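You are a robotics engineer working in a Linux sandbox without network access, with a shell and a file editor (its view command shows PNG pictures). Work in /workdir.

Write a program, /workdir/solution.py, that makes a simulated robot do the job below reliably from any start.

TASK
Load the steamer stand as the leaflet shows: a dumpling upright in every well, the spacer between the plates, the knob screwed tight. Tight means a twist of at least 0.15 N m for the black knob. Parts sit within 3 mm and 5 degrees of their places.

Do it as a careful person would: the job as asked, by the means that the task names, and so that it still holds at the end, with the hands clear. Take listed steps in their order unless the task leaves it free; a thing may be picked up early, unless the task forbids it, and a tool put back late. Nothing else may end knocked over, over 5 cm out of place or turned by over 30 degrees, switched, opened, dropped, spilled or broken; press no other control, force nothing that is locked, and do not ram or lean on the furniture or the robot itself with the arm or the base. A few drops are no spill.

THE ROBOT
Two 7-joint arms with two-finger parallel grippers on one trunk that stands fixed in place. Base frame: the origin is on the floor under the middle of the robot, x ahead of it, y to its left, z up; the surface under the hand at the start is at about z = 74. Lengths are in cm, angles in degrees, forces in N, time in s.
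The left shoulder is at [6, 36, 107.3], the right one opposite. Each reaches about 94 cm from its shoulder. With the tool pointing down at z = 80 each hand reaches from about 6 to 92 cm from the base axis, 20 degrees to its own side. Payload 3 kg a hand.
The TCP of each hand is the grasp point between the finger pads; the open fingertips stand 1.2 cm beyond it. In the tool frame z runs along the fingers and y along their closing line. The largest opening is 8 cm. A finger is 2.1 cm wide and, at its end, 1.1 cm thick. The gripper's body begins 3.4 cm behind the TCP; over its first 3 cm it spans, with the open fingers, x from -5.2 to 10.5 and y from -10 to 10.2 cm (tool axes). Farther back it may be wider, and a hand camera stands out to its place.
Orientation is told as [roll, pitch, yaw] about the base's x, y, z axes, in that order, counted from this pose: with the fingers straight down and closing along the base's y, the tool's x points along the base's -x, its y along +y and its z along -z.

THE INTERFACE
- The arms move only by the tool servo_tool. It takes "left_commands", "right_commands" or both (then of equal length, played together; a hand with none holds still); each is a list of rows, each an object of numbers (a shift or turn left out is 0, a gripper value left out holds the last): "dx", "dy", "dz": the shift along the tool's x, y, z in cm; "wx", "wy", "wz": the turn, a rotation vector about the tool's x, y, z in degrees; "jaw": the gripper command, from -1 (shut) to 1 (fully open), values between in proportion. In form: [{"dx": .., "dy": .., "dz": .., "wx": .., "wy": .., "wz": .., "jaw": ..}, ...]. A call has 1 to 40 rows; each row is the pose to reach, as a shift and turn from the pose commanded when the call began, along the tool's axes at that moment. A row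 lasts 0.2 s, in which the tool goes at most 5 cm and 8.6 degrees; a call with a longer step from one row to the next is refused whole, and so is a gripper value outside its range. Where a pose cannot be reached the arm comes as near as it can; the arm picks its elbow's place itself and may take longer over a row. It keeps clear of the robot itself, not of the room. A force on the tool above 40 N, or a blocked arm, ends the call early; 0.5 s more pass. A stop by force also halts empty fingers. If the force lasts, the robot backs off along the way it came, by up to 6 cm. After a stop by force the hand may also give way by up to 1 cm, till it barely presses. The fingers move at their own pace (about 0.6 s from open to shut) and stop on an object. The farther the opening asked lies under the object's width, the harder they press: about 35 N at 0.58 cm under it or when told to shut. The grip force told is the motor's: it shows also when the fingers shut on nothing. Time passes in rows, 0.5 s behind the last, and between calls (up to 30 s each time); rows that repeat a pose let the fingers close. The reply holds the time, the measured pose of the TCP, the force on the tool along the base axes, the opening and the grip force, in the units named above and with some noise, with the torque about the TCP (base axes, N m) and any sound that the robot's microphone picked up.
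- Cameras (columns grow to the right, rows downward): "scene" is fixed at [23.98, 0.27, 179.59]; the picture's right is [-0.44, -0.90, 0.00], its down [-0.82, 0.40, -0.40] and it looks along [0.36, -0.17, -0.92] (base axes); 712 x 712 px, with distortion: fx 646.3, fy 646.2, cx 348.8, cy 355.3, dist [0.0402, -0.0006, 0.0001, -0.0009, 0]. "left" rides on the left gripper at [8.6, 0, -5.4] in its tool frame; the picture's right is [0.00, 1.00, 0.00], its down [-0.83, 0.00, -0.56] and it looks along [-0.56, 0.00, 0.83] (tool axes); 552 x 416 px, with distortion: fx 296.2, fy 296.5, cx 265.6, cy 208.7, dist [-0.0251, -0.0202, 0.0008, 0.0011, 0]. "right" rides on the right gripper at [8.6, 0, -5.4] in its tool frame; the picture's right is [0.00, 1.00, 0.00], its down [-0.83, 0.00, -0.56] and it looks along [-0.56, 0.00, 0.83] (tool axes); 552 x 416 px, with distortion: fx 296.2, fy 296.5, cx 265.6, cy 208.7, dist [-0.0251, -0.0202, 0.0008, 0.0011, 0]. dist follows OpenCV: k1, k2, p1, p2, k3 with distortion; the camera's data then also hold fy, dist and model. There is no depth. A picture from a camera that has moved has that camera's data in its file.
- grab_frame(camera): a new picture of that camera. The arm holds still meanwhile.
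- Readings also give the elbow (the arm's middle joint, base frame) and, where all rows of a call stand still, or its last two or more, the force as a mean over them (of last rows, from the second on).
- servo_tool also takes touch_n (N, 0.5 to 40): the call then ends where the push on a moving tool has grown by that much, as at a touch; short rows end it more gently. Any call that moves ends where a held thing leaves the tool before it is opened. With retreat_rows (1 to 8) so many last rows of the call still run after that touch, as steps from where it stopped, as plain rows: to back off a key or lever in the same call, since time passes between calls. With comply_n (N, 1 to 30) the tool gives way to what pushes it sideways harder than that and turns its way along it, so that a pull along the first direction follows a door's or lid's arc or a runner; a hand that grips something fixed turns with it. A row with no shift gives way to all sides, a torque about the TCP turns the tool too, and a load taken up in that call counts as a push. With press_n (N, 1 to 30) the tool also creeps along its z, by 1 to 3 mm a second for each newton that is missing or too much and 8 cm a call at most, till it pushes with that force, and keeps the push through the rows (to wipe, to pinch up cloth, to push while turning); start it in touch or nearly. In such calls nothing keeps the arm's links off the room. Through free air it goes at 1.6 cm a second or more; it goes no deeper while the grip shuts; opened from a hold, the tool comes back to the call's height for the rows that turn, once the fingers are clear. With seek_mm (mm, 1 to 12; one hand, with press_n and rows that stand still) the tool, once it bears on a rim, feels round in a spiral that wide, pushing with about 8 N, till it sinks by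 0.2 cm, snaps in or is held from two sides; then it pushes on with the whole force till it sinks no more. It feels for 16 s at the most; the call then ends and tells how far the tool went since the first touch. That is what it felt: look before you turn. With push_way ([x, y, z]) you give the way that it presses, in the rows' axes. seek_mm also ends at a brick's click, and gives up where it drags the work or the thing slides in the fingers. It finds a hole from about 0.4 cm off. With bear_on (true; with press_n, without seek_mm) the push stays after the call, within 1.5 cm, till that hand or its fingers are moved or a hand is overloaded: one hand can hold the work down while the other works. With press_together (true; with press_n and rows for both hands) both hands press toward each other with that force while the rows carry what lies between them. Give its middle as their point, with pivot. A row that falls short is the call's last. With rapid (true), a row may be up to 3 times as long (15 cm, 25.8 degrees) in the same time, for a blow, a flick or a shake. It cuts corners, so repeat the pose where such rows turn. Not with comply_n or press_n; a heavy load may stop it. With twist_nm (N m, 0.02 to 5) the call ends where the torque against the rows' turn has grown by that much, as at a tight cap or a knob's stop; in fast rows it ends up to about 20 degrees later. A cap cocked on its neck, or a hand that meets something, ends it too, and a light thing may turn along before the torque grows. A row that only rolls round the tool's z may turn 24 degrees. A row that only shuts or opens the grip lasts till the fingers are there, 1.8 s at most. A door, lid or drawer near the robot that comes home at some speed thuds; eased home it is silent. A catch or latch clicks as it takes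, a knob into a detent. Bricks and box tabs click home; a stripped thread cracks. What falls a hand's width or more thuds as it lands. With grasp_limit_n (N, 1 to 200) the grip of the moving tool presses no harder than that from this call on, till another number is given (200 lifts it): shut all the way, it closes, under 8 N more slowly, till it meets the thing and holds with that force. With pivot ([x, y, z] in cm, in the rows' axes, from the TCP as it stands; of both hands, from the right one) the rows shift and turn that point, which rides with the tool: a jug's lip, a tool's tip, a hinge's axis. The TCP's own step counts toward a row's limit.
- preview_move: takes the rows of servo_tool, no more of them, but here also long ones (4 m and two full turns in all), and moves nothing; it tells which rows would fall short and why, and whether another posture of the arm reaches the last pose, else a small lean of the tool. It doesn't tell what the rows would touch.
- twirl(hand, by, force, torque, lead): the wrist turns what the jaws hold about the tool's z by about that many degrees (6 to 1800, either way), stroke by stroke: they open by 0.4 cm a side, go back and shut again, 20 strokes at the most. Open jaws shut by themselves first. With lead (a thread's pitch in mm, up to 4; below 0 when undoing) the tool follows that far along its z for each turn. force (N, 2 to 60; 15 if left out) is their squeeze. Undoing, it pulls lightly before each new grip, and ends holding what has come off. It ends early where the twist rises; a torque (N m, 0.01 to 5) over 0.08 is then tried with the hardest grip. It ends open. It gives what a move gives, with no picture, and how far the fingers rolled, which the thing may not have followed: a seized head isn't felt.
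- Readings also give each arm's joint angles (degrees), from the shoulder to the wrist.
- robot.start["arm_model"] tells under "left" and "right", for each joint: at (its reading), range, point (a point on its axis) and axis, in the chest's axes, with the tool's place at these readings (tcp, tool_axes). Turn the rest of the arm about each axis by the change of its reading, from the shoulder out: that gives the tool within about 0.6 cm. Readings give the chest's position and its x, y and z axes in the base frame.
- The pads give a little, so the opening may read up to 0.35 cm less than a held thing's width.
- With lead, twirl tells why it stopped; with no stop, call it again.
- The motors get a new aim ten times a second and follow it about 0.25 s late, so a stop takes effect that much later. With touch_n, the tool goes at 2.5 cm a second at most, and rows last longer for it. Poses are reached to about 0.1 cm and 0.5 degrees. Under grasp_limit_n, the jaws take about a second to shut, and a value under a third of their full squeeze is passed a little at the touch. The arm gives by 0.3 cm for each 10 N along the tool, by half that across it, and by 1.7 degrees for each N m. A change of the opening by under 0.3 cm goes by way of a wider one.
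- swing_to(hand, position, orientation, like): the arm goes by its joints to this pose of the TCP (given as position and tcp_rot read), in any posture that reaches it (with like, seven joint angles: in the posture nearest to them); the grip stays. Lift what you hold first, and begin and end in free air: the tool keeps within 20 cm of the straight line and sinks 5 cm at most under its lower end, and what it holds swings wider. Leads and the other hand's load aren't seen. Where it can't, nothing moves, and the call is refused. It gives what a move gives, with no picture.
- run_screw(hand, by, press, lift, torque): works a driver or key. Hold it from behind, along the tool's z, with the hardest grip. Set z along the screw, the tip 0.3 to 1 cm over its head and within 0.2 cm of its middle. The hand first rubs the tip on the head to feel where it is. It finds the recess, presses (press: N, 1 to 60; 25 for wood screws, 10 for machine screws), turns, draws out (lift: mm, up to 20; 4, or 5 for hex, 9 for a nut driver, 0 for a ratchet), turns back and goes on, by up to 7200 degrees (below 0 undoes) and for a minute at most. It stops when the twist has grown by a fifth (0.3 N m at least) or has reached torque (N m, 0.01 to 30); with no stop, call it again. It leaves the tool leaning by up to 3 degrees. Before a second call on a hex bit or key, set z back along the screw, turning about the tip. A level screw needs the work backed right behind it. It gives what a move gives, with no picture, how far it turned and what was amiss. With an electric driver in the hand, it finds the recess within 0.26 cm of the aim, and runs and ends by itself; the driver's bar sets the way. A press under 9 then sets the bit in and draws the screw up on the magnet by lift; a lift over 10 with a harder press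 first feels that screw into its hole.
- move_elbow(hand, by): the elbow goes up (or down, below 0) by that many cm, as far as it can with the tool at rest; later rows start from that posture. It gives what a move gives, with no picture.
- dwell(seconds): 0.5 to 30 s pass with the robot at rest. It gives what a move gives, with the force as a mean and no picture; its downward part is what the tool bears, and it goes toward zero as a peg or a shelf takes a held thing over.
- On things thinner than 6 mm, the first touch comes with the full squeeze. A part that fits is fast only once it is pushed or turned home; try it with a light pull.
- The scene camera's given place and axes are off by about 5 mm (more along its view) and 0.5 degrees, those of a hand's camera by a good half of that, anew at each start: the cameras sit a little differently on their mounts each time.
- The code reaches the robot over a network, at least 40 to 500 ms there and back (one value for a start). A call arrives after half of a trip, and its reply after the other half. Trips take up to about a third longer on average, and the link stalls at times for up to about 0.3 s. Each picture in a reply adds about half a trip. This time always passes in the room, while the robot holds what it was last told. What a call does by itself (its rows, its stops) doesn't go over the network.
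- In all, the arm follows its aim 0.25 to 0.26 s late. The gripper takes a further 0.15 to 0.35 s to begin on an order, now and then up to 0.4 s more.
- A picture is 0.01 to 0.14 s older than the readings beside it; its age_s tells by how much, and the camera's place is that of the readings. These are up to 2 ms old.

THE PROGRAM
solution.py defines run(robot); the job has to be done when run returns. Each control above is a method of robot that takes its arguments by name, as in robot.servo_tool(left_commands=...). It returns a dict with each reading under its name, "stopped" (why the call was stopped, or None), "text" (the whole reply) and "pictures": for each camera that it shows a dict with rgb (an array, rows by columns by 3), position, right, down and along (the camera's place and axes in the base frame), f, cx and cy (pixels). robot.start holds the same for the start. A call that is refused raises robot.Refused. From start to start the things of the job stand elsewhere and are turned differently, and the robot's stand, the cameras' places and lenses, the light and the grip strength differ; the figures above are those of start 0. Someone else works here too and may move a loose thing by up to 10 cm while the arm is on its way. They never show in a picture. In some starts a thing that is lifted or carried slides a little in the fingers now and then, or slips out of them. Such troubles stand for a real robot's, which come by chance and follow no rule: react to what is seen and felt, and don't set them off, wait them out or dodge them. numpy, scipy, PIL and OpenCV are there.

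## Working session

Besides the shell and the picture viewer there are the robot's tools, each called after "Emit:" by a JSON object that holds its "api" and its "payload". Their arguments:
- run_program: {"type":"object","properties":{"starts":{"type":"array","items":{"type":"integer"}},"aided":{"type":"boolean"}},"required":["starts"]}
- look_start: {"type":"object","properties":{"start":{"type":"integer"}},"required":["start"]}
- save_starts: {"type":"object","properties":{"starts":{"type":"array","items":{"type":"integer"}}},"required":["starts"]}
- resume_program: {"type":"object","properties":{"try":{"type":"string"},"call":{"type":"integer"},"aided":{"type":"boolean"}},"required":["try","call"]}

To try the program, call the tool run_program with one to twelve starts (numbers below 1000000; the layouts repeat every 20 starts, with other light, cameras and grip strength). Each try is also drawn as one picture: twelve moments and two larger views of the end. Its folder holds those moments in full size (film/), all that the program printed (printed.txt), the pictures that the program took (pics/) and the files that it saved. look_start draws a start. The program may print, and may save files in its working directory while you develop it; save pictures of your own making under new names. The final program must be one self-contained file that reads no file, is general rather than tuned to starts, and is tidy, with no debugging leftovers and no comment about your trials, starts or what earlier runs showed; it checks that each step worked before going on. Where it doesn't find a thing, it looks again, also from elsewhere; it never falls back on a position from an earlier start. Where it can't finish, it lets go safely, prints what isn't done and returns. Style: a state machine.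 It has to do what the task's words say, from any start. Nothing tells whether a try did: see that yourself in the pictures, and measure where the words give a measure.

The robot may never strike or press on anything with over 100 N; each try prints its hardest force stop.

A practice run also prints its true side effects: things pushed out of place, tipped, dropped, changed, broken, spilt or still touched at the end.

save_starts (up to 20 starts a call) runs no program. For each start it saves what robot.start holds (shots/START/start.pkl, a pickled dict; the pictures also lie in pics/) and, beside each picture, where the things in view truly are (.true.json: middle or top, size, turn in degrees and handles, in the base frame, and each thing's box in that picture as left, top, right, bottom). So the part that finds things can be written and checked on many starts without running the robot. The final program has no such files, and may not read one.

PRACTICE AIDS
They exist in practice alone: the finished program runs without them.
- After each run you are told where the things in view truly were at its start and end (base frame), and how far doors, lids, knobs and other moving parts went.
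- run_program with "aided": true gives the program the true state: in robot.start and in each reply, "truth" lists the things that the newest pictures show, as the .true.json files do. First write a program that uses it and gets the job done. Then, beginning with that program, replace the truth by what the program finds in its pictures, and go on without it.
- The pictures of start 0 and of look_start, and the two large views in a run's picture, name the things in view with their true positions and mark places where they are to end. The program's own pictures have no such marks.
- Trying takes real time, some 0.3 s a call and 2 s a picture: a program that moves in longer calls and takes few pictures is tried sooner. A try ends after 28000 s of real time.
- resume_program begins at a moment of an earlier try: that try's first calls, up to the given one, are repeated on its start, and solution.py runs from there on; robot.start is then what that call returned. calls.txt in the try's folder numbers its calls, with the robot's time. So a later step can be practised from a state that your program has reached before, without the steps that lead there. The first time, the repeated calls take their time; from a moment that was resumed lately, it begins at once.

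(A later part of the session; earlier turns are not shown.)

Emit:
{"api": "run_program", "payload": {"starts": [0,1,2,4,5,6,7,8,9,11,13,14], "aided": true}}

```text
start 0: the program crashed; ended at 26 s after 20 calls; force stops 0; side effects: none; picture: runs/015_start0/film.png
truly, at the start (base frame, cm): steamer stand middle [55.5, -8.6, 81.4], turned -89.0 degrees; steamer plate middle [68.8, 8.6, 76.8], turned -89.0 degrees; rice dumpling middle [48.2, -25.3, 76.9], turned -134.0 degrees; rice dumpling middle [49.9, -34.2, 76.9], turned -52.0 degrees; rice dumpling middle [50.3, -45.1, 76.9], turned 175.0 degrees; steamer plate middle [52.2, 18.3, 76.8], turned -89.0 degrees; rice dumpling middle [59.8, -24.6, 76.9], turned -89.0 degrees; rice dumpling middle [61.8, -35.9, 76.9], turned -5.0 degrees; rice dumpling middle [60.0, -43.6, 76.9], turned -15.0 degrees; brass spacer middle [71.8, -24.4, 76.1], turned -89.0 degrees; black knob middle [71.1, 26.6, 76.4], turned -89.0 degrees; brown board middle [60.5, -8.6, 74.5], turned -89.0 degrees
truly, at the end (base frame, cm): steamer stand middle [55.5, -8.6, 81.4], turned -89.0 degrees; steamer plate middle [68.8, 8.6, 76.8], turned -89.0 degrees; rice dumpling middle [48.2, -25.3, 76.9], turned -134.0 degrees; rice dumpling middle [49.9, -34.2, 76.9], turned -52.0 degrees; rice dumpling middle [50.3, -45.1, 76.9], turned 175.0 degrees; steamer plate middle [52.2, 18.3, 76.8], turned -89.0 degrees; rice dumpling middle [59.8, -24.6, 76.9], turned -89.0 degrees; rice dumpling middle [61.8, -35.9, 76.9], turned -5.0 degrees; rice dumpling middle [60.0, -43.6, 76.9], turned -15.0 degrees; brass spacer middle [71.8, -24.4, 76.1], turned -89.0 degrees; black knob middle [71.1, 26.6, 76.4], turned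 -89.0 degrees; brown board middle [60.5, -8.6, 74.5], turned -89.0 degrees
15.57, 89.86] r [0.2, -0.3, 40.2] F [-0.7, 1.0, 0.7] T [-0.02, -0.02, -0.04] op 7.99 0.1 []
   9.5 l go [55.08 17.25 90.24] p [55.12, 17.12, 90.31] r [-0.4, 29.9, -20.2] F [-1.1, -0.6, 0.6] T [0.02, -0.02, -0.01] op 7.99 0.0 []
  12.5 l go [51.25 23.7  89.48] p [51.26, 23.74, 89.57] r [0.0, -4.9, -80.3] F [0.4, 0.1, -0.8] T [0.07, 0.0, 0.0] op 7.99 0.1 []
  15.5 l go [52.7  18.72 90.56] p [52.72, 18.64, 90.56] r [-0.4, 15.0, -140.0] F [0.8, -0.1, 0.4] T [-0.01, -0.02, -0.02] op 7.99 0.0 []
  16.9 l go [52.72 18.64 98.  ] p [52.88, 18.82, 98.03] r [0.2, 15.0, -139.7] F [0.8, -0.5, -0.3] T [0.01, 0.04, 0.0] op 7.99 0.1 []
  19.7 l go [58.2  -6.33 95.8 ] p [57.8, -5.27, 95.85] r [-0.1, 10.3, -139.9] F [-0.1, 0.2, 0.2] T [0.01, -0.01, 0.03] op 7.99 0.0 ['left hand out of reach, approached as far as the arm can: row 7 (row 7: the arm would meet the other arm; short by 1.3 cm and 0.0 degrees)']
  23.2 l go [54.11 -0.71 94.28] p [54.12, -0.62, 94.27] r [0.1, -5.3, -80.1] F [0.2, -0.7, 0.1] T [-0.03, -0.01, -0.02] op 7.99 0.2 []
  25.0 l go [58.1  -9.55 95.93] p [55.59, -3.91, 94.83] r [-0.1, 8.0, -58.1] F [-0.1, 1.2, 1.4] T [0.03, -0.03, -0.04] op 7.99 0.1 ['left hand out of reach, approached as far as the arm can: row 4 (row 4: the arm would meet the other arm; short by 0.4 cm and 3.0 degrees)']
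Traceback (most recent call last):
  File "solution.py", line 68, in run
    try: job(b,b.L,b.Rr)
         ~~~^^^^^^^^^^^^
  File "solution.py", line 87, in job
    views(L,'stand',78,27,[(-140,10),(-80,-5),(-20,30),(40,0)],W['stand'])
    ~~~~~^^^^^^^^^^^^^^^^^^^^^^^^^^^^^^^^^^^^^^^^^^^^^^^^^^^^^^^^^^^^^^^^^
  File "solution.py", line 82, in views
    A.go(b.look(P+up*z,d,att(yaw,tilt)),yaw,tilt); note(A.h,'cal '+name)
    ~~~~^^^^^^^^^^^^^^^^^^^^^^^^^^^^^^^^^^^^^^^^^
  File "solution.py", line 34, in go
    rep=s.play(path[k:k+per],**kw)
  File "solution.py", line 26, in play
    return s.b.upd(s.b.r.servo_tool(**{s.h+'_commands':rows},**kw))
                   ~~~~~~~~~~~~~~~~^^^^^^^^^^^^^^^^^^^^^^^^^^^^^^^
Refused: row 1 steps farther than a row can; nothing moved

start 1: the program crashed; ended at 38 s after 27 calls; force stops 0; side effects: none; picture: runs/015_start1/film.png
truly, at the start (base frame, cm): steamer stand middle [61.0, 2.0, 81.4], turned -90.0 degrees; steamer plate middle [74.5, 19.0, 76.8], turned -90.0 degrees; rice dumpling middle [53.1, -12.2, 76.9], turned 6.0 degrees; rice dumpling middle [53.8, -21.8, 76.9], turned -133.0 degrees; rice dumpling middle [53.1, -30.9, 76.9], turned 37.0 degrees; steamer plate middle [58.0, 29.0, 76.8], turned -90.0 degrees; rice dumpling middle [65.0, -14.0, 76.9], turned -90.0 degrees; rice dumpling middle [64.7, -21.8, 76.9], turned 121.0 degrees; rice dumpling middle [65.0, -33.0, 76.9], turned -16.0 degrees; brass spacer middle [77.0, -14.0, 76.1], turned -90.0 degrees; black knob middle [77.0, 37.0, 76.4], turned -90.0 degrees; brown board middle [66.0, 2.0, 74.5], turned -90.0 degrees
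truly, at the end (base frame, cm): steamer stand middle [61.0, 2.0, 81.4], turned -90.0 degrees; steamer plate middle [74.5, 19.0, 76.8], turned -90.0 degrees; rice dumpling middle [53.1, -12.2, 76.9], turned 6.0 degrees; rice dumpling middle [53.8, -21.8, 76.9], turned -133.0 degrees; rice dumpling middle [53.1, -30.9, 76.9], turned 37.0 degrees; steamer plate middle [58.0, 29.0, 76.8], turned -90.0 degrees; rice dumpling middle [65.0, -14.0, 76.9], turned -90.0 degrees; rice dumpling middle [64.7, -21.8, 76.9], turned 121.0 degrees; rice dumpling middle [65.0, -33.0, 76.9], turned -16.0 degrees; brass spacer middle [77.0, -14.0, 76.1], turned -90.0 degrees; black knob middle [77.0, 37.0, 76.4], turned -90.0 degrees; brown board middle [66.0, 2.0, 74.5], turned -90.0 degrees; steamer stand leaflet middle [95.5, -18.6, 87.3], turned -88.0 degrees
4.6 l go [58.5  29.42 90.56] p [58.52, 29.38, 90.59] r [-0.2, 14.8, -139.9] F [0.0, 0.5, 0.5] T [-0.03, 0.03, -0.06] op 8.01 0.1 []
  15.9 l go [58.52 29.38 98.  ] p [58.49, 29.41, 97.99] r [0.2, 14.8, -139.8] F [0.0, 0.4, -1.1] T [-0.01, -0.01, -0.03] op 8.01 0.1 []
  18.0 l go [63.7   4.27 95.8 ] p [63.61, 4.29, 95.66] r [0.0, 10.4, -139.9] F [0.2, 0.4, -0.1] T [-0.06, 0.03, -0.05] op 8.01 0.0 []
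  20.7 l go [59.61  9.89 94.28] p [59.72, 9.94, 94.3] r [0.0, -5.1, -80.1] F [-0.2, 0.4, -0.2] T [0.0, 0.02, 0.01] op 8.01 0.1 []
  24.6 l go [63.6   1.05 95.93] p [63.55, 0.98, 95.87] r [-0.2, 30.2, -20.1] F [-0.1, 0.6, 0.7] T [-0.04, 0.05, 0.0] op 8.01 0.1 []
  27.6 l go [55.97 -2.22 94.91] p [56.02, -2.26, 94.94] r [0.1, 0.2, 40.2] F [-0.8, -0.1, 0.4] T [-0.04, 0.0, -0.01] op 8.01 0.0 []
  30.4 l go [ 60.  24. 113.] p [60.06, 23.96, 112.98] r [0.0, 9.7, -0.4] F [-0.1, 0.4, -0.6] T [0.01, 0.03, 0.01] op 8.01 0.0 []
  32.9 r go [55.97  6.22 94.91] p [55.87, 6.26, 94.95] r [-0.1, -0.1, -40.1] F [0.3, -0.1, 0.2] T [0.04, 0.0, 0.04] op 7.99 0.1 []
  37.3 r go [63.6   2.95 95.93] p [63.2, 3.11, 95.7] r [0.0, 28.4, 17.1] F [-0.5, 0.0, 1.0] T [0.03, -0.01, 0.0] op 7.99 0.0 ['right hand out of reach, approached as far as the arm can: row 10 (row 10: the arm is stretched; short by 0.4 cm and 3.0 degrees)']
Traceback (most recent call last):
  File "solution.py", line 68, in run
    try: job(b,b.L,b.Rr)
         ~~~^^^^^^^^^^^^
  File "solution.py", line 89, in job
    views(R,'stand',78,27,[(-40,0),(20,30),(80,-5),(140,10)],W['stand'])
    ~~~~~^^^^^^^^^^^^^^^^^^^^^^^^^^^^^^^^^^^^^^^^^^^^^^^^^^^^^^^^^^^^^^^
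  File "solution.py", line 82, in views
    A.go(b.look(P+up*z,d,att(yaw,tilt)),yaw,tilt); note(A.h,'cal '+name)
    ~~~~^^^^^^^^^^^^^^^^^^^^^^^^^^^^^^^^^^^^^^^^^
  File "solution.py", line 34, in go
    rep=s.play(path[k:k+per],**kw)
  File "solution.py", line 26, in play
    return s.b.upd(s.b.r.servo_tool(**{s.h+'_commands':rows},**kw))
                   ~~~~~~~~~~~~~~~~^^^^^^^^^^^^^^^^^^^^^^^^^^^^^^^
Refused: row 1 steps farther than a row can; nothing moved

start 2: the program crashed; ended at 29 s after 20 calls; force stops 0; side effects: none; picture: runs/015_start2/film.png
truly, at the start (base frame, cm): steamer stand middle [66.2, 7.3, 81.4], turned -90.0 degrees; steamer plate middle [79.6, 24.4, 76.8], turned -90.0 degrees; rice dumpling middle [60.3, -8.7, 76.9], turned -90.0 degrees; rice dumpling middle [60.3, -18.2, 76.9], turned -53.0 degrees; rice dumpling middle [60.4, -27.7, 76.9], turned -16.0 degrees; steamer plate middle [63.1, 34.3, 76.8], turned -90.0 degrees; rice dumpling middle [68.9, -7.3, 76.9], turned 145.0 degrees; rice dumpling middle [70.3, -18.2, 76.9], turned -53.0 degrees; rice dumpling middle [70.4, -27.7, 76.9], turned -16.0 degrees; brass spacer middle [80.0, -7.1, 76.1], turned -8.0 degrees; black knob middle [80.8, 37.5, 76.4], turned 52.0 degrees; brown board middle [71.2, 7.3, 74.5], turned -90.0 degrees
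truly, at the end (base frame, cm): steamer stand middle [66.2, 7.3, 81.4], turned -90.0 degrees; steamer plate middle [79.6, 24.4, 76.8], turned -90.0 degrees; rice dumpling middle [60.3, -8.7, 76.9], turned -90.0 degrees; rice dumpling middle [60.3, -18.2, 76.9], turned -53.0 degrees; rice dumpling middle [60.4, -27.7, 76.9], turned -16.0 degrees; steamer plate middle [63.1, 34.3, 76.8], turned -90.0 degrees; rice dumpling middle [68.9, -7.3, 76.9], turned 145.0 degrees; rice dumpling middle [70.3, -18.2, 76.9], turned -53.0 degrees; rice dumpling middle [70.4, -27.7, 76.9], turned -16.0 degrees; brass spacer middle [80.0, -7.1, 76.1], turned -8.0 degrees; black knob middle [80.8, 37.5, 76.4], turned 52.0 degrees; brown board middle [71.2, 7.3, 74.5], turned -90.0 degrees; steamer stand leaflet middle [103.2, -11.4, 87.3], turned -95.0 degrees
 [ 60.  24. 113.] p [59.66, 24.1, 112.67] r [0.1, 10.1, -0.1] F [-0.1, -0.1, 0.2] T [-0.02, 0.02, 0.02] op 7.99 0.0 []
   6.4 l go [59.79 31.52 89.91] p [60.13, 31.6, 90.42] r [-0.3, 0.1, 40.1] F [0.3, 0.8, -0.1] T [0.04, -0.04, 0.0] op 7.99 0.1 []
   9.7 l go [65.98 33.25 90.24] p [65.89, 33.03, 90.06] r [-0.2, 30.3, -20.2] F [-0.2, -0.3, 0.1] T [0.03, -0.02, 0.03] op 7.99 0.1 []
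  13.0 l go [62.15 39.7  89.48] p [62.29, 39.74, 89.41] r [0.5, -4.8, -80.1] F [0.5, -0.8, 0.7] T [0.01, -0.01, -0.01] op 7.99 0.1 []
  16.3 l go [63.6  34.72 90.56] p [63.63, 34.61, 90.58] r [-0.1, 14.9, -140.1] F [0.8, -0.3, 0.6] T [0.02, 0.0, -0.01] op 7.99 0.0 []
  18.0 l go [63.63 34.61 98.  ] p [63.66, 34.56, 97.92] r [0.0, 14.8, -139.9] F [-0.2, 0.6, -0.1] T [0.05, 0.02, -0.01] op 7.99 0.1 []
  20.9 l go [68.9   9.57 95.8 ] p [69.06, 9.74, 95.71] r [0.1, 10.3, -139.8] F [0.4, -0.4, -0.6] T [0.0, 0.01, 0.03] op 7.99 0.1 []
  24.9 l go [64.81 15.19 94.28] p [64.61, 15.02, 94.41] r [-0.3, -4.9, -80.2] F [0.1, 0.1, 0.1] T [-0.05, 0.0, 0.01] op 7.99 0.0 []
  28.4 l go [68.8   6.35 95.93] p [68.56, 6.7, 95.9] r [-0.2, 28.2, -22.7] F [-0.5, -0.2, 0.2] T [0.02, 0.01, 0.0] op 7.99 0.0 ['left hand out of reach, approached as far as the arm can: row 10 (row 10: the arm is stretched; short by 0.5 cm and 3.0 degrees)']
Traceback (most recent call last):
  File "solution.py", line 68, in run
    try: job(b,b.L,b.Rr)
         ~~~^^^^^^^^^^^^
  File "solution.py", line 87, in job
    views(L,'stand',78,27,[(-140,10),(-80,-5),(-20,30),(40,0)],W['stand'])
    ~~~~~^^^^^^^^^^^^^^^^^^^^^^^^^^^^^^^^^^^^^^^^^^^^^^^^^^^^^^^^^^^^^^^^^
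  File "solution.py", line 82, in views
    A.go(b.look(P+up*z,d,att(yaw,tilt)),yaw,tilt); note(A.h,'cal '+name)
    ~~~~^^^^^^^^^^^^^^^^^^^^^^^^^^^^^^^^^^^^^^^^^
  File "solution.py", line 34, in go
    rep=s.play(path[k:k+per],**kw)
  File "solution.py", line 26, in play
    return s.b.upd(s.b.r.servo_tool(**{s.h+'_commands':rows},**kw))
                   ~~~~~~~~~~~~~~~~^^^^^^^^^^^^^^^^^^^^^^^^^^^^^^^
Refused: row 1 steps farther than a row can; nothing moved

start 4: the program crashed; ended at 22 s after 20 calls; force stops 0; side effects: none; picture: runs/015_start4/film.png
truly, at the start (base frame, cm): steamer stand middle [71.7, 1.9, 81.4], turned -90.0 degrees; steamer plate middle [85.1, 18.9, 76.8], turned -90.0 degrees; rice dumpling middle [65.7, -14.1, 76.9], turned -90.0 degrees; rice dumpling middle [65.4, -25.5, 76.9], turned 130.0 degrees; rice dumpling middle [65.8, -33.1, 76.9], turned -16.0 degrees; steamer plate middle [68.6, 28.9, 76.8], turned -90.0 degrees; rice dumpling middle [75.7, -14.1, 76.9], turned -90.0 degrees; rice dumpling middle [75.8, -23.6, 76.9], turned -53.0 degrees; rice dumpling middle [75.8, -33.1, 76.9], turned -16.0 degrees; brass spacer middle [87.7, -14.1, 76.1], turned -90.0 degrees; black knob middle [86.3, 34.1, 76.4], turned -111.0 degrees; brown board middle [76.7, 1.9, 74.5], turned -90.0 degrees
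truly, at the end (base frame, cm): steamer stand middle [71.7, 1.9, 81.4], turned -90.0 degrees; steamer plate middle [85.1, 18.9, 76.8], turned -90.0 degrees; rice dumpling middle [65.7, -14.1, 76.9], turned -90.0 degrees; rice dumpling middle [65.4, -25.5, 76.9], turned 130.0 degrees; rice dumpling middle [65.8, -33.1, 76.9], turned -16.0 degrees; steamer plate middle [68.6, 28.9, 76.8], turned -90.0 degrees; rice dumpling middle [75.7, -14.1, 76.9], turned -90.0 degrees; rice dumpling middle [75.8, -23.6, 76.9], turned -53.0 degrees; rice dumpling middle [75.8, -33.1, 76.9], turned -16.0 degrees; brass spacer middle [87.7, -14.1, 76.1], turned -90.0 degrees; black knob middle [86.3, 34.1, 76.4], turned -111.0 degrees; brown board middle [76.7, 1.9, 74.5], turned -90.0 degrees
 0.1 []
   2.7 l go [ 60.  24. 113.] p [60.01, 23.99, 113.07] r [0.2, 9.7, 0.1] F [0.7, 0.2, 0.1] T [0.0, 0.0, -0.02] op 8.0 0.0 []
   4.8 l go [65.29 26.12 89.91] p [65.29, 26.22, 89.9] r [0.1, 0.5, 40.1] F [-0.7, 0.3, 0.3] T [0.0, -0.04, 0.02] op 8.0 0.0 []
   7.7 l go [71.48 27.85 90.24] p [71.34, 27.62, 90.11] r [0.2, 29.8, -19.9] F [0.1, -0.8, -0.2] T [0.03, -0.01, 0.01] op 8.0 0.0 []
  10.5 l go [67.65 34.3  89.48] p [67.73, 34.29, 89.48] r [0.0, -4.9, -80.2] F [-0.9, 0.1, 0.4] T [0.01, -0.02, -0.03] op 8.0 0.1 []
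  13.3 l go [69.1  29.32 90.56] p [69.12, 29.38, 90.62] r [0.0, 14.9, -140.1] F [-0.4, 1.5, -0.8] T [0.02, 0.01, 0.01] op 8.0 0.1 []
  14.5 l go [69.12 29.38 98.  ] p [69.02, 29.3, 97.9] r [0.1, 14.8, -139.9] F [0.7, -0.1, -0.4] T [0.01, 0.02, 0.0] op 8.0 0.1 []
  16.6 l go [74.4   4.17 95.8 ] p [74.59, 4.23, 96.02] r [-0.1, 10.3, -139.7] F [0.3, 0.5, 0.2] T [0.01, -0.03, 0.0] op 8.0 0.1 []
  19.2 l go [70.31  9.79 94.28] p [70.22, 9.96, 94.14] r [0.0, -5.3, -80.0] F [-0.5, -0.6, 0.3] T [-0.01, 0.0, -0.03] op 8.0 0.1 []
  21.6 l go [74.3   0.95 95.93] p [72.72, 4.26, 95.24] r [0.0, 16.9, -43.2] F [-0.6, 0.1, -0.3] T [0.01, 0.02, 0.02] op 8.0 0.1 ['left hand out of reach, approached as far as the arm can: row 7 (row 7: the arm is stretched; short by 0.8 cm and 6.0 degrees)']
Traceback (most recent call last):
  File "solution.py", line 68, in run
    try: job(b,b.L,b.Rr)
         ~~~^^^^^^^^^^^^
  File "solution.py", line 87, in job
    views(L,'stand',78,27,[(-140,10),(-80,-5),(-20,30),(40,0)],W['stand'])
    ~~~~~^^^^^^^^^^^^^^^^^^^^^^^^^^^^^^^^^^^^^^^^^^^^^^^^^^^^^^^^^^^^^^^^^
  File "solution.py", line 82, in views
    A.go(b.look(P+up*z,d,att(yaw,tilt)),yaw,tilt); note(A.h,'cal '+name)
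    ~~~~^^^^^^^^^^^^^^^^^^^^^^^^^^^^^^^^^^^^^^^^^
  File "solution.py", line 34, in go
    rep=s.play(path[k:k+per],**kw)
  File "solution.py", line 26, in play
    return s.b.upd(s.b.r.servo_tool(**{s.h+'_commands':rows},**kw))
                   ~~~~~~~~~~~~~~~~^^^^^^^^^^^^^^^^^^^^^^^^^^^^^^^
Refused: row 1 steps farther than a row can; nothing moved

start 5: the program crashed; ended at 22 s after 20 calls; force stops 0; side effects: none; picture: runs/015_start5/film.png
truly, at the start (base frame, cm): steamer stand middle [66.6, 5.8, 81.4], turned -137.0 degrees; steamer plate middle [81.4, 23.7, 76.8], turned 4.0 degrees; rice dumpling middle [60.0, -9.0, 76.9], turned -90.0 degrees; rice dumpling middle [60.0, -18.5, 76.9], turned -53.0 degrees; rice dumpling middle [60.0, -28.0, 76.9], turned -16.0 degrees; steamer plate middle [63.0, 34.0, 76.8], turned -90.0 degrees; rice dumpling middle [70.0, -9.0, 76.9], turned -90.0 degrees; rice dumpling middle [70.0, -16.9, 76.9], turned -30.0 degrees; rice dumpling middle [70.0, -28.0, 76.9], turned -16.0 degrees; brass spacer middle [81.0, -7.1, 76.1], turned 76.0 degrees; black knob middle [80.9, 41.8, 76.4], turned -15.0 degrees; brown board middle [71.0, 7.0, 74.5], turned -90.0 degrees
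truly, at the end (base frame, cm): steamer stand middle [66.6, 5.8, 81.4], turned -137.0 degrees; steamer plate middle [81.4, 23.7, 76.8], turned 4.0 degrees; rice dumpling middle [60.0, -9.0, 76.9], turned -90.0 degrees; rice dumpling middle [60.0, -18.5, 76.9], turned -53.0 degrees; rice dumpling middle [60.0, -28.0, 76.9], turned -16.0 degrees; steamer plate middle [63.0, 34.0, 76.8], turned -90.0 degrees; rice dumpling middle [70.0, -9.0, 76.9], turned -90.0 degrees; rice dumpling middle [70.0, -16.9, 76.9], turned -30.0 degrees; rice dumpling middle [70.0, -28.0, 76.9], turned -16.0 degrees; brass spacer middle [81.0, -7.1, 76.1], turned 76.0 degrees; black knob middle [80.9, 41.8, 76.4], turned -15.0 degrees; brown board middle [71.0, 7.0, 74.5], turned -90.0 degrees; steamer stand leaflet middle [105.0, -10.9, 87.3], turned -92.0 degrees
 0.1 []
   2.9 l go [ 60.  24. 113.] p [60.06, 24.01, 112.88] r [0.1, 9.9, 0.1] F [0.9, 0.2, 0.6] T [0.02, 0.03, -0.02] op 8.0 0.0 []
   5.2 l go [59.69 31.22 89.91] p [59.53, 31.25, 90.02] r [0.0, 0.2, 40.0] F [0.5, 1.4, 0.5] T [0.01, 0.01, 0.0] op 8.0 0.1 []
   7.9 l go [65.88 32.95 90.24] p [65.87, 32.83, 90.31] r [0.3, 30.0, -19.9] F [-0.1, 0.5, 0.2] T [-0.01, 0.0, 0.01] op 8.0 0.0 []
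  10.7 l go [62.05 39.4  89.48] p [62.09, 39.42, 89.24] r [0.1, -5.0, -80.4] F [-0.5, -0.9, -0.2] T [0.03, 0.01, 0.04] op 8.0 0.0 []
  13.4 l go [63.5  34.42 90.56] p [63.53, 34.45, 90.73] r [0.0, 15.0, -139.6] F [0.1, -0.3, 0.5] T [-0.02, -0.02, 0.05] op 8.0 0.0 []
  14.8 l go [63.53 34.45 98.  ] p [63.57, 34.57, 98.02] r [0.0, 14.9, -139.9] F [0.2, 0.1, 0.5] T [0.02, -0.01, 0.0] op 8.0 0.0 []
  16.8 l go [69.3   8.07 95.8 ] p [69.06, 7.73, 95.93] r [-0.1, 9.7, -139.9] F [-0.2, 0.2, 0.8] T [-0.01, 0.0, 0.0] op 8.0 0.1 []
  19.3 l go [65.21 13.69 94.28] p [65.4, 13.9, 94.1] r [0.2, -4.9, -80.2] F [-0.9, 0.3, 0.5] T [-0.04, 0.0, -0.01] op 8.0 0.1 []
  22.1 l go [69.2   4.85 95.93] p [68.81, 5.78, 95.8] r [-0.3, 26.6, -25.8] F [-0.5, -0.2, -0.3] T [0.0, -0.01, 0.05] op 8.0 0.0 ['left hand out of reach, approached as far as the arm can: row 10 (row 10: the arm is stretched; short by 1.0 cm and 7.0 degrees)']
Traceback (most recent call last):
  File "solution.py", line 68, in run
    try: job(b,b.L,b.Rr)
         ~~~^^^^^^^^^^^^
  File "solution.py", line 87, in job
    views(L,'stand',78,27,[(-140,10),(-80,-5),(-20,30),(40,0)],W['stand'])
    ~~~~~^^^^^^^^^^^^^^^^^^^^^^^^^^^^^^^^^^^^^^^^^^^^^^^^^^^^^^^^^^^^^^^^^
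  File "solution.py", line 82, in views
    A.go(b.look(P+up*z,d,att(yaw,tilt)),yaw,tilt); note(A.h,'cal '+name)
    ~~~~^^^^^^^^^^^^^^^^^^^^^^^^^^^^^^^^^^^^^^^^^
  File "solution.py", line 34, in go
    rep=s.play(path[k:k+per],**kw)
  File "solution.py", line 26, in play
    return s.b.upd(s.b.r.servo_tool(**{s.h+'_commands':rows},**kw))
                   ~~~~~~~~~~~~~~~~^^^^^^^^^^^^^^^^^^^^^^^^^^^^^^^
Refused: row 1 steps farther than a row can; nothing moved

start 6: the program crashed; ended at 36 s after 27 calls; force stops 0; side effects: none; picture: runs/015_start6/film.png
truly, at the start (base frame, cm): steamer stand middle [61.2, 7.7, 81.4], turned -90.0 degrees; steamer plate middle [74.7, 24.7, 76.8], turned -90.0 degrees; rice dumpling middle [55.2, -8.3, 76.9], turned -90.0 degrees; rice dumpling middle [56.3, -17.4, 76.9], turned -57.0 degrees; rice dumpling middle [55.2, -27.3, 76.9], turned -16.0 degrees; steamer plate middle [58.2, 34.7, 76.8], turned -90.0 degrees; rice dumpling middle [65.2, -8.3, 76.9], turned -90.0 degrees; rice dumpling middle [65.2, -17.8, 76.9], turned -53.0 degrees; rice dumpling middle [66.3, -26.2, 76.9], turned 33.0 degrees; brass spacer middle [78.8, -7.1, 76.1], turned -120.0 degrees; black knob middle [77.9, 37.6, 76.4], turned 104.0 degrees; brown board middle [66.2, 7.7, 74.5], turned -90.0 degrees
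truly, at the end (base frame, cm): steamer stand middle [61.2, 7.7, 81.4], turned -90.0 degrees; steamer plate middle [74.7, 24.7, 76.8], turned -90.0 degrees; rice dumpling middle [55.2, -8.3, 76.9], turned -90.0 degrees; rice dumpling middle [56.3, -17.4, 76.9], turned -57.0 degrees; rice dumpling middle [55.2, -27.3, 76.9], turned -16.0 degrees; steamer plate middle [58.2, 34.7, 76.8], turned -90.0 degrees; rice dumpling middle [65.2, -8.3, 76.9], turned -90.0 degrees; rice dumpling middle [65.2, -17.8, 76.9], turned -53.0 degrees; rice dumpling middle [66.3, -26.2, 76.9], turned 33.0 degrees; brass spacer middle [78.8, -7.1, 76.1], turned -120.0 degrees; black knob middle [77.9, 37.6, 76.4], turned 104.0 degrees; brown board middle [66.2, 7.7, 74.5], turned -90.0 degrees
.67 35.08 98.  ] p [58.7, 35.17, 97.89] r [-0.4, 14.9, -140.2] F [0.0, 0.4, -1.1] T [0.01, 0.0, 0.01] op 7.99 0.1 []
  17.6 l go [63.9   9.97 95.8 ] p [64.06, 9.84, 95.79] r [0.0, 9.9, -139.6] F [-0.7, -0.2, 0.3] T [-0.04, 0.02, 0.0] op 7.99 0.1 []
  20.3 l go [59.81 15.59 94.28] p [59.8, 15.84, 94.4] r [0.0, -5.2, -80.1] F [-0.8, -0.8, 0.1] T [-0.02, 0.0, 0.03] op 7.99 0.1 []
  23.2 l go [63.8   6.75 95.93] p [63.67, 6.58, 95.89] r [0.3, 29.7, -20.0] F [0.0, 1.0, 0.8] T [0.01, 0.01, -0.01] op 7.99 0.1 []
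  26.1 l go [56.17  3.48 94.91] p [56.24, 3.45, 94.99] r [0.0, 0.4, 40.4] F [0.5, 0.6, -0.1] T [-0.05, -0.01, 0.0] op 7.99 0.1 []
  28.3 l go [ 60.  24. 113.] p [59.97, 24.08, 113.09] r [0.1, 10.1, -0.4] F [-0.2, -0.7, -0.9] T [0.04, 0.05, 0.0] op 7.99 0.0 []
  31.7 r go [56.17 11.92 94.91] p [56.27, 9.38, 96.22] r [-0.3, 0.9, -36.9] F [-0.1, -0.3, -0.3] T [0.0, 0.02, 0.0] op 8.0 0.0 ['right hand out of reach, approached as far as the arm can: row 10 (row 10: the arm would meet the other arm; short by 2.9 cm and 3.0 degrees)']
  35.3 r go [63.8   8.65 95.93] p [61.62, 8.92, 95.92] r [0.1, 20.9, 1.8] F [-0.7, -0.3, 0.6] T [0.0, -0.01, -0.02] op 8.0 0.0 ['right hand out of reach, approached as far as the arm can: row 8 (row 8: the arm would meet the other arm; short by 0.8 cm and 7.0 degrees)']
Traceback (most recent call last):
  File "solution.py", line 68, in run
    try: job(b,b.L,b.Rr)
         ~~~^^^^^^^^^^^^
  File "solution.py", line 89, in job
    views(R,'stand',78,27,[(-40,0),(20,30),(80,-5),(140,10)],W['stand'])
    ~~~~~^^^^^^^^^^^^^^^^^^^^^^^^^^^^^^^^^^^^^^^^^^^^^^^^^^^^^^^^^^^^^^^
  File "solution.py", line 82, in views
    A.go(b.look(P+up*z,d,att(yaw,tilt)),yaw,tilt); note(A.h,'cal '+name)
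    ~~~~^^^^^^^^^^^^^^^^^^^^^^^^^^^^^^^^^^^^^^^^^
  File "solution.py", line 34, in go
    rep=s.play(path[k:k+per],**kw)
  File "solution.py", line 26, in play
    return s.b.upd(s.b.r.servo_tool(**{s.h+'_commands':rows},**kw))
                   ~~~~~~~~~~~~~~~~^^^^^^^^^^^^^^^^^^^^^^^^^^^^^^^
Refused: row 1 steps farther than a row can; nothing moved

start 7: the program crashed; ended at 36 s after 27 calls; force stops 0; side effects: none; picture: runs/015_start7/film.png
truly, at the start (base frame, cm): steamer stand middle [62.9, 5.0, 81.4], turned -118.0 degrees; steamer plate middle [74.5, 24.0, 76.8], turned -90.0 degrees; rice dumpling middle [55.0, -9.0, 76.9], turned -90.0 degrees; rice dumpling middle [55.0, -18.5, 76.9], turned -53.0 degrees; rice dumpling middle [55.3, -26.5, 76.9], turned 151.0 degrees; steamer plate middle [58.0, 34.0, 76.8], turned -90.0 degrees; rice dumpling middle [65.0, -9.0, 76.9], turned -90.0 degrees; rice dumpling middle [65.0, -18.5, 76.9], turned -53.0 degrees; rice dumpling middle [66.1, -27.1, 76.9], turned 82.0 degrees; brass spacer middle [77.0, -9.0, 76.1], turned -90.0 degrees; black knob middle [77.0, 42.0, 76.4], turned -90.0 degrees; brown board middle [66.0, 7.0, 74.5], turned -90.0 degrees
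truly, at the end (base frame, cm): steamer stand middle [62.9, 5.0, 81.4], turned -118.0 degrees; steamer plate middle [74.5, 24.0, 76.8], turned -90.0 degrees; rice dumpling middle [55.0, -9.0, 76.9], turned -90.0 degrees; rice dumpling middle [55.0, -18.5, 76.9], turned -53.0 degrees; rice dumpling middle [55.3, -26.5, 76.9], turned 151.0 degrees; steamer plate middle [58.0, 34.0, 76.8], turned -90.0 degrees; rice dumpling middle [65.0, -9.0, 76.9], turned -90.0 degrees; rice dumpling middle [65.0, -18.5, 76.9], turned -53.0 degrees; rice dumpling middle [66.1, -27.1, 76.9], turned 82.0 degrees; brass spacer middle [77.0, -9.0, 76.1], turned -90.0 degrees; black knob middle [77.0, 42.0, 76.4], turned -90.0 degrees; brown board middle [66.0, 7.0, 74.5], turned -90.0 degrees; steamer stand leaflet middle [99.8, -11.2, 87.3], turned -88.0 degrees
] p [58.53, 34.4, 98.13] r [0.0, 14.9, -140.1] F [0.8, 0.3, -0.3] T [0.02, 0.03, -0.03] op 8.01 0.1 []
  17.5 l go [65.6   7.27 95.8 ] p [65.51, 7.43, 95.65] r [-0.2, 10.0, -140.1] F [0.1, 0.1, 0.3] T [-0.02, -0.01, -0.02] op 8.01 0.1 []
  20.2 l go [61.51 12.89 94.28] p [61.63, 12.77, 94.32] r [0.3, -5.1, -79.9] F [0.1, 0.6, -0.1] T [-0.02, -0.01, -0.03] op 8.01 0.1 []
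  23.1 l go [65.5   4.05 95.93] p [65.45, 4.07, 95.96] r [-0.1, 29.8, -20.1] F [-0.6, -0.1, 0.0] T [0.02, -0.05, -0.02] op 8.01 0.1 []
  26.0 l go [57.87  0.78 94.91] p [57.83, 0.79, 95.0] r [-0.1, 0.3, 40.0] F [0.2, 0.4, -0.5] T [0.03, -0.01, -0.02] op 8.01 0.0 []
  28.6 l go [ 60.  24. 113.] p [59.92, 23.82, 113.22] r [-0.1, 10.2, 0.0] F [0.9, -0.4, 0.4] T [0.02, -0.01, -0.01] op 8.01 0.1 []
  31.9 r go [57.87  9.22 94.91] p [58.35, 8.21, 95.41] r [-0.2, 0.0, -38.9] F [0.2, -0.8, 0.4] T [0.0, -0.01, -0.03] op 8.01 0.1 ['right hand out of reach, approached as far as the arm can: row 10 (row 10: the arm would meet the other arm; short by 1.0 cm and 1.0 degrees)']
  35.7 r go [65.5   5.95 95.93] p [63.65, 6.45, 95.79] r [0.2, 22.6, 4.8] F [0.2, 0.3, -0.9] T [0.05, 0.0, -0.04] op 8.01 0.1 ['right hand out of reach, approached as far as the arm can: row 8 (row 8: the arm would meet the other arm; short by 0.4 cm and 3.0 degrees)']
Traceback (most recent call last):
  File "solution.py", line 68, in run
    try: job(b,b.L,b.Rr)
         ~~~^^^^^^^^^^^^
  File "solution.py", line 89, in job
    views(R,'stand',78,27,[(-40,0),(20,30),(80,-5),(140,10)],W['stand'])
    ~~~~~^^^^^^^^^^^^^^^^^^^^^^^^^^^^^^^^^^^^^^^^^^^^^^^^^^^^^^^^^^^^^^^
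  File "solution.py", line 82, in views
    A.go(b.look(P+up*z,d,att(yaw,tilt)),yaw,tilt); note(A.h,'cal '+name)
    ~~~~^^^^^^^^^^^^^^^^^^^^^^^^^^^^^^^^^^^^^^^^^
  File "solution.py", line 34, in go
    rep=s.play(path[k:k+per],**kw)
  File "solution.py", line 26, in play
    return s.b.upd(s.b.r.servo_tool(**{s.h+'_commands':rows},**kw))
                   ~~~~~~~~~~~~~~~~^^^^^^^^^^^^^^^^^^^^^^^^^^^^^^^
Refused: row 1 steps farther than a row can; nothing moved

start 8: the program crashed; ended at 26 s after 20 calls; force stops 0; side effects: none; picture: runs/015_start8/film.png
truly, at the start (base frame, cm): steamer stand middle [67.0, -4.9, 81.4], turned 162.0 degrees; steamer plate middle [79.5, 14.0, 76.8], turned -90.0 degrees; rice dumpling middle [61.1, -19.2, 76.9], turned -36.0 degrees; rice dumpling middle [60.0, -28.5, 76.9], turned -53.0 degrees; rice dumpling middle [60.0, -38.0, 76.9], turned -16.0 degrees; steamer plate middle [63.0, 24.0, 76.8], turned -90.0 degrees; rice dumpling middle [70.0, -19.0, 76.9], turned -90.0 degrees; rice dumpling middle [69.6, -29.5, 76.9], turned -20.0 degrees; rice dumpling middle [70.0, -38.0, 76.9], turned -16.0 degrees; brass spacer middle [79.4, -19.9, 76.1], turned -31.0 degrees; black knob middle [80.4, 29.3, 76.4], turned 171.0 degrees; orange t-shirt middle [63.8, 56.2, 77.8]
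truly, at the end (base frame, cm): steamer stand middle [67.0, -4.9, 81.4], turned 162.0 degrees; steamer plate middle [79.5, 14.0, 76.8], turned -90.0 degrees; rice dumpling middle [61.1, -19.2, 76.9], turned -36.0 degrees; rice dumpling middle [60.0, -28.5, 76.9], turned -53.0 degrees; rice dumpling middle [60.0, -38.0, 76.9], turned -16.0 degrees; steamer plate middle [63.0, 24.0, 76.8], turned -90.0 degrees; rice dumpling middle [70.0, -19.0, 76.9], turned -90.0 degrees; rice dumpling middle [69.6, -29.5, 76.9], turned -20.0 degrees; rice dumpling middle [70.0, -38.0, 76.9], turned -16.0 degrees; brass spacer middle [79.4, -19.9, 76.1], turned -31.0 degrees; black knob middle [80.4, 29.3, 76.4], turned 171.0 degrees; brown board middle [71.0, -3.0, 74.5], turned -90.0 degrees; steamer stand leaflet middle [102.8, -23.4, 87.3], turned -92.0 degrees
0.  24. 113.] p [60.11, 24.13, 113.08] r [0.2, 10.1, 0.3] F [0.3, 0.6, -0.2] T [-0.03, 0.01, 0.02] op 7.99 0.0 []
   7.3 l go [59.69 21.22 89.91] p [59.62, 20.98, 90.0] r [-0.4, 0.3, 39.9] F [-0.8, 0.2, -0.4] T [0.01, 0.0, -0.01] op 7.99 0.1 []
  10.1 l go [65.88 22.95 90.24] p [65.9, 22.95, 90.16] r [0.4, 30.0, -20.1] F [1.1, 0.3, -0.2] T [0.04, 0.03, 0.02] op 7.99 0.0 []
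  12.8 l go [62.05 29.4  89.48] p [62.08, 29.36, 89.47] r [0.2, -5.0, -79.9] F [0.5, 0.1, -0.4] T [0.0, 0.03, 0.03] op 7.99 0.1 []
  15.6 l go [63.5  24.42 90.56] p [63.48, 24.45, 90.47] r [-0.4, 14.8, -140.0] F [-0.5, 0.4, -0.2] T [-0.04, 0.0, -0.01] op 7.99 0.1 []
  16.9 l go [63.48 24.45 98.  ] p [63.35, 24.28, 98.07] r [0.2, 14.9, -140.2] F [0.5, 0.4, 0.9] T [0.0, 0.0, -0.02] op 7.99 0.1 []
  18.9 l go [69.7  -2.63 95.8 ] p [69.78, -2.39, 95.76] r [-0.2, 10.1, -140.0] F [1.0, -0.2, -0.3] T [-0.05, 0.01, -0.01] op 7.99 0.0 []
  21.5 l go [65.61  2.99 94.28] p [65.69, 2.91, 94.3] r [0.0, -5.2, -79.6] F [1.5, 0.5, 0.0] T [0.0, 0.04, 0.05] op 7.99 0.1 []
  25.2 l go [69.6  -5.85 95.93] p [68.06, -2.33, 95.29] r [0.0, 15.8, -44.3] F [0.3, 0.1, 0.3] T [-0.03, 0.03, 0.02] op 7.99 0.1 ['left hand out of reach, approached as far as the arm can: row 7 (row 7: the arm would meet the other arm; short by 1.0 cm and 7.0 degrees)']
Traceback (most recent call last):
  File "solution.py", line 68, in run
    try: job(b,b.L,b.Rr)
         ~~~^^^^^^^^^^^^
  File "solution.py", line 87, in job
    views(L,'stand',78,27,[(-140,10),(-80,-5),(-20,30),(40,0)],W['stand'])
    ~~~~~^^^^^^^^^^^^^^^^^^^^^^^^^^^^^^^^^^^^^^^^^^^^^^^^^^^^^^^^^^^^^^^^^
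  File "solution.py", line 82, in views
    A.go(b.look(P+up*z,d,att(yaw,tilt)),yaw,tilt); note(A.h,'cal '+name)
    ~~~~^^^^^^^^^^^^^^^^^^^^^^^^^^^^^^^^^^^^^^^^^
  File "solution.py", line 34, in go
    rep=s.play(path[k:k+per],**kw)
  File "solution.py", line 26, in play
    return s.b.upd(s.b.r.servo_tool(**{s.h+'_commands':rows},**kw))
                   ~~~~~~~~~~~~~~~~^^^^^^^^^^^^^^^^^^^^^^^^^^^^^^^
Refused: row 1 steps farther than a row can; nothing moved

start 9: the program crashed; ended at 32 s after 27 calls; force stops 0; side effects: none; picture: runs/015_start9/film.png
truly, at the start (base frame, cm): steamer stand middle [61.0, 12.0, 81.4], turned -90.0 degrees; steamer plate middle [74.5, 29.0, 76.8], turned -90.0 degrees; rice dumpling middle [55.0, -4.0, 76.9], turned -90.0 degrees; rice dumpling middle [55.0, -13.5, 76.9], turned -53.0 degrees; rice dumpling middle [57.0, -24.7, 76.9], turned 108.0 degrees; steamer plate middle [58.0, 39.0, 76.8], turned -90.0 degrees; rice dumpling middle [65.0, -4.0, 76.9], turned -90.0 degrees; rice dumpling middle [65.0, -13.5, 76.9], turned -53.0 degrees; rice dumpling middle [65.0, -23.0, 76.9], turned -16.0 degrees; brass spacer middle [77.0, -4.0, 76.1], turned -90.0 degrees; black knob middle [78.6, 41.2, 76.4], turned 174.0 degrees; brown board middle [66.0, 12.0, 74.5], turned -90.0 degrees; steamer stand leaflet middle [99.8, -6.4, 87.3], turned -90.0 degrees
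truly, at the end (base frame, cm): steamer stand middle [61.0, 12.0, 81.4], turned -90.0 degrees; steamer plate middle [74.5, 29.0, 76.8], turned -90.0 degrees; rice dumpling middle [55.0, -4.0, 76.9], turned -90.0 degrees; rice dumpling middle [55.0, -13.5, 76.9], turned -53.0 degrees; rice dumpling middle [57.0, -24.7, 76.9], turned 108.0 degrees; steamer plate middle [58.0, 39.0, 76.8], turned -90.0 degrees; rice dumpling middle [65.0, -4.0, 76.9], turned -90.0 degrees; rice dumpling middle [65.0, -13.5, 76.9], turned -53.0 degrees; rice dumpling middle [65.0, -23.0, 76.9], turned -16.0 degrees; brass spacer middle [77.0, -4.0, 76.1], turned -90.0 degrees; black knob middle [78.6, 41.2, 76.4], turned 174.0 degrees; brown board middle [66.0, 12.0, 74.5], turned -90.0 degrees
.  ] p [58.58, 39.5, 98.04] r [0.1, 15.0, -139.8] F [-0.6, -0.3, 0.3] T [0.03, 0.06, 0.03] op 7.97 0.1 []
  17.8 l go [63.7  14.27 95.8 ] p [63.54, 14.13, 95.7] r [-0.1, 10.3, -140.3] F [0.8, 0.1, 0.0] T [-0.05, -0.01, 0.01] op 7.97 0.0 []
  20.4 l go [59.61 19.89 94.28] p [59.59, 19.89, 94.36] r [0.2, -5.2, -79.9] F [-0.3, 0.4, -0.1] T [0.03, 0.0, -0.05] op 7.97 0.0 []
  23.3 l go [63.6  11.05 95.93] p [63.54, 11.14, 95.85] r [-0.1, 30.1, -20.2] F [0.4, 0.2, -0.3] T [-0.02, 0.03, -0.01] op 7.97 0.0 []
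  26.1 l go [55.97  7.78 94.91] p [56.08, 7.82, 95.01] r [0.3, 0.1, 40.4] F [-0.5, -0.4, -0.5] T [0.01, 0.02, -0.02] op 7.97 0.1 []
  28.3 l go [ 60.  24. 113.] p [59.97, 24.13, 112.86] r [-0.1, 9.9, -0.5] F [0.4, 0.1, -0.6] T [-0.01, 0.01, -0.01] op 7.97 0.1 []
  31.1 r go [55.97 16.22 94.91] p [56.65, 9.43, 97.99] r [0.0, 1.8, -32.9] F [1.5, 0.1, 0.6] T [0.01, -0.03, 0.0] op 7.99 0.1 ['right hand out of reach, approached as far as the arm can: row 10 (row 10: the arm would meet the other arm; short by 3.7 cm and 4.0 degrees)']
  32.0 r go [63.6  12.95 95.93] p [56.65, 9.42, 97.99] r [0.1, 1.8, -32.9] F [0.2, -0.3, -0.6] T [0.0, 0.02, -0.01] op 7.99 0.1 ['right hand out of reach, approached as far as the arm can: row 1 (row 1: the arm would meet the other arm; short by 0.8 cm and 2.0 degrees)']
Traceback (most recent call last):
  File "solution.py", line 68, in run
    try: job(b,b.L,b.Rr)
         ~~~^^^^^^^^^^^^
  File "solution.py", line 89, in job
    views(R,'stand',78,27,[(-40,0),(20,30),(80,-5),(140,10)],W['stand'])
    ~~~~~^^^^^^^^^^^^^^^^^^^^^^^^^^^^^^^^^^^^^^^^^^^^^^^^^^^^^^^^^^^^^^^
  File "solution.py", line 82, in views
    A.go(b.look(P+up*z,d,att(yaw,tilt)),yaw,tilt); note(A.h,'cal '+name)
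    ~~~~^^^^^^^^^^^^^^^^^^^^^^^^^^^^^^^^^^^^^^^^^
  File "solution.py", line 34, in go
    rep=s.play(path[k:k+per],**kw)
  File "solution.py", line 26, in play
    return s.b.upd(s.b.r.servo_tool(**{s.h+'_commands':rows},**kw))
                   ~~~~~~~~~~~~~~~~^^^^^^^^^^^^^^^^^^^^^^^^^^^^^^^
Refused: row 1 steps farther than a row can; nothing moved

start 11: the program ran to its end; ended at 173 s after 132 calls; force stops 0; side effects: none; picture: runs/015_start11/film.png
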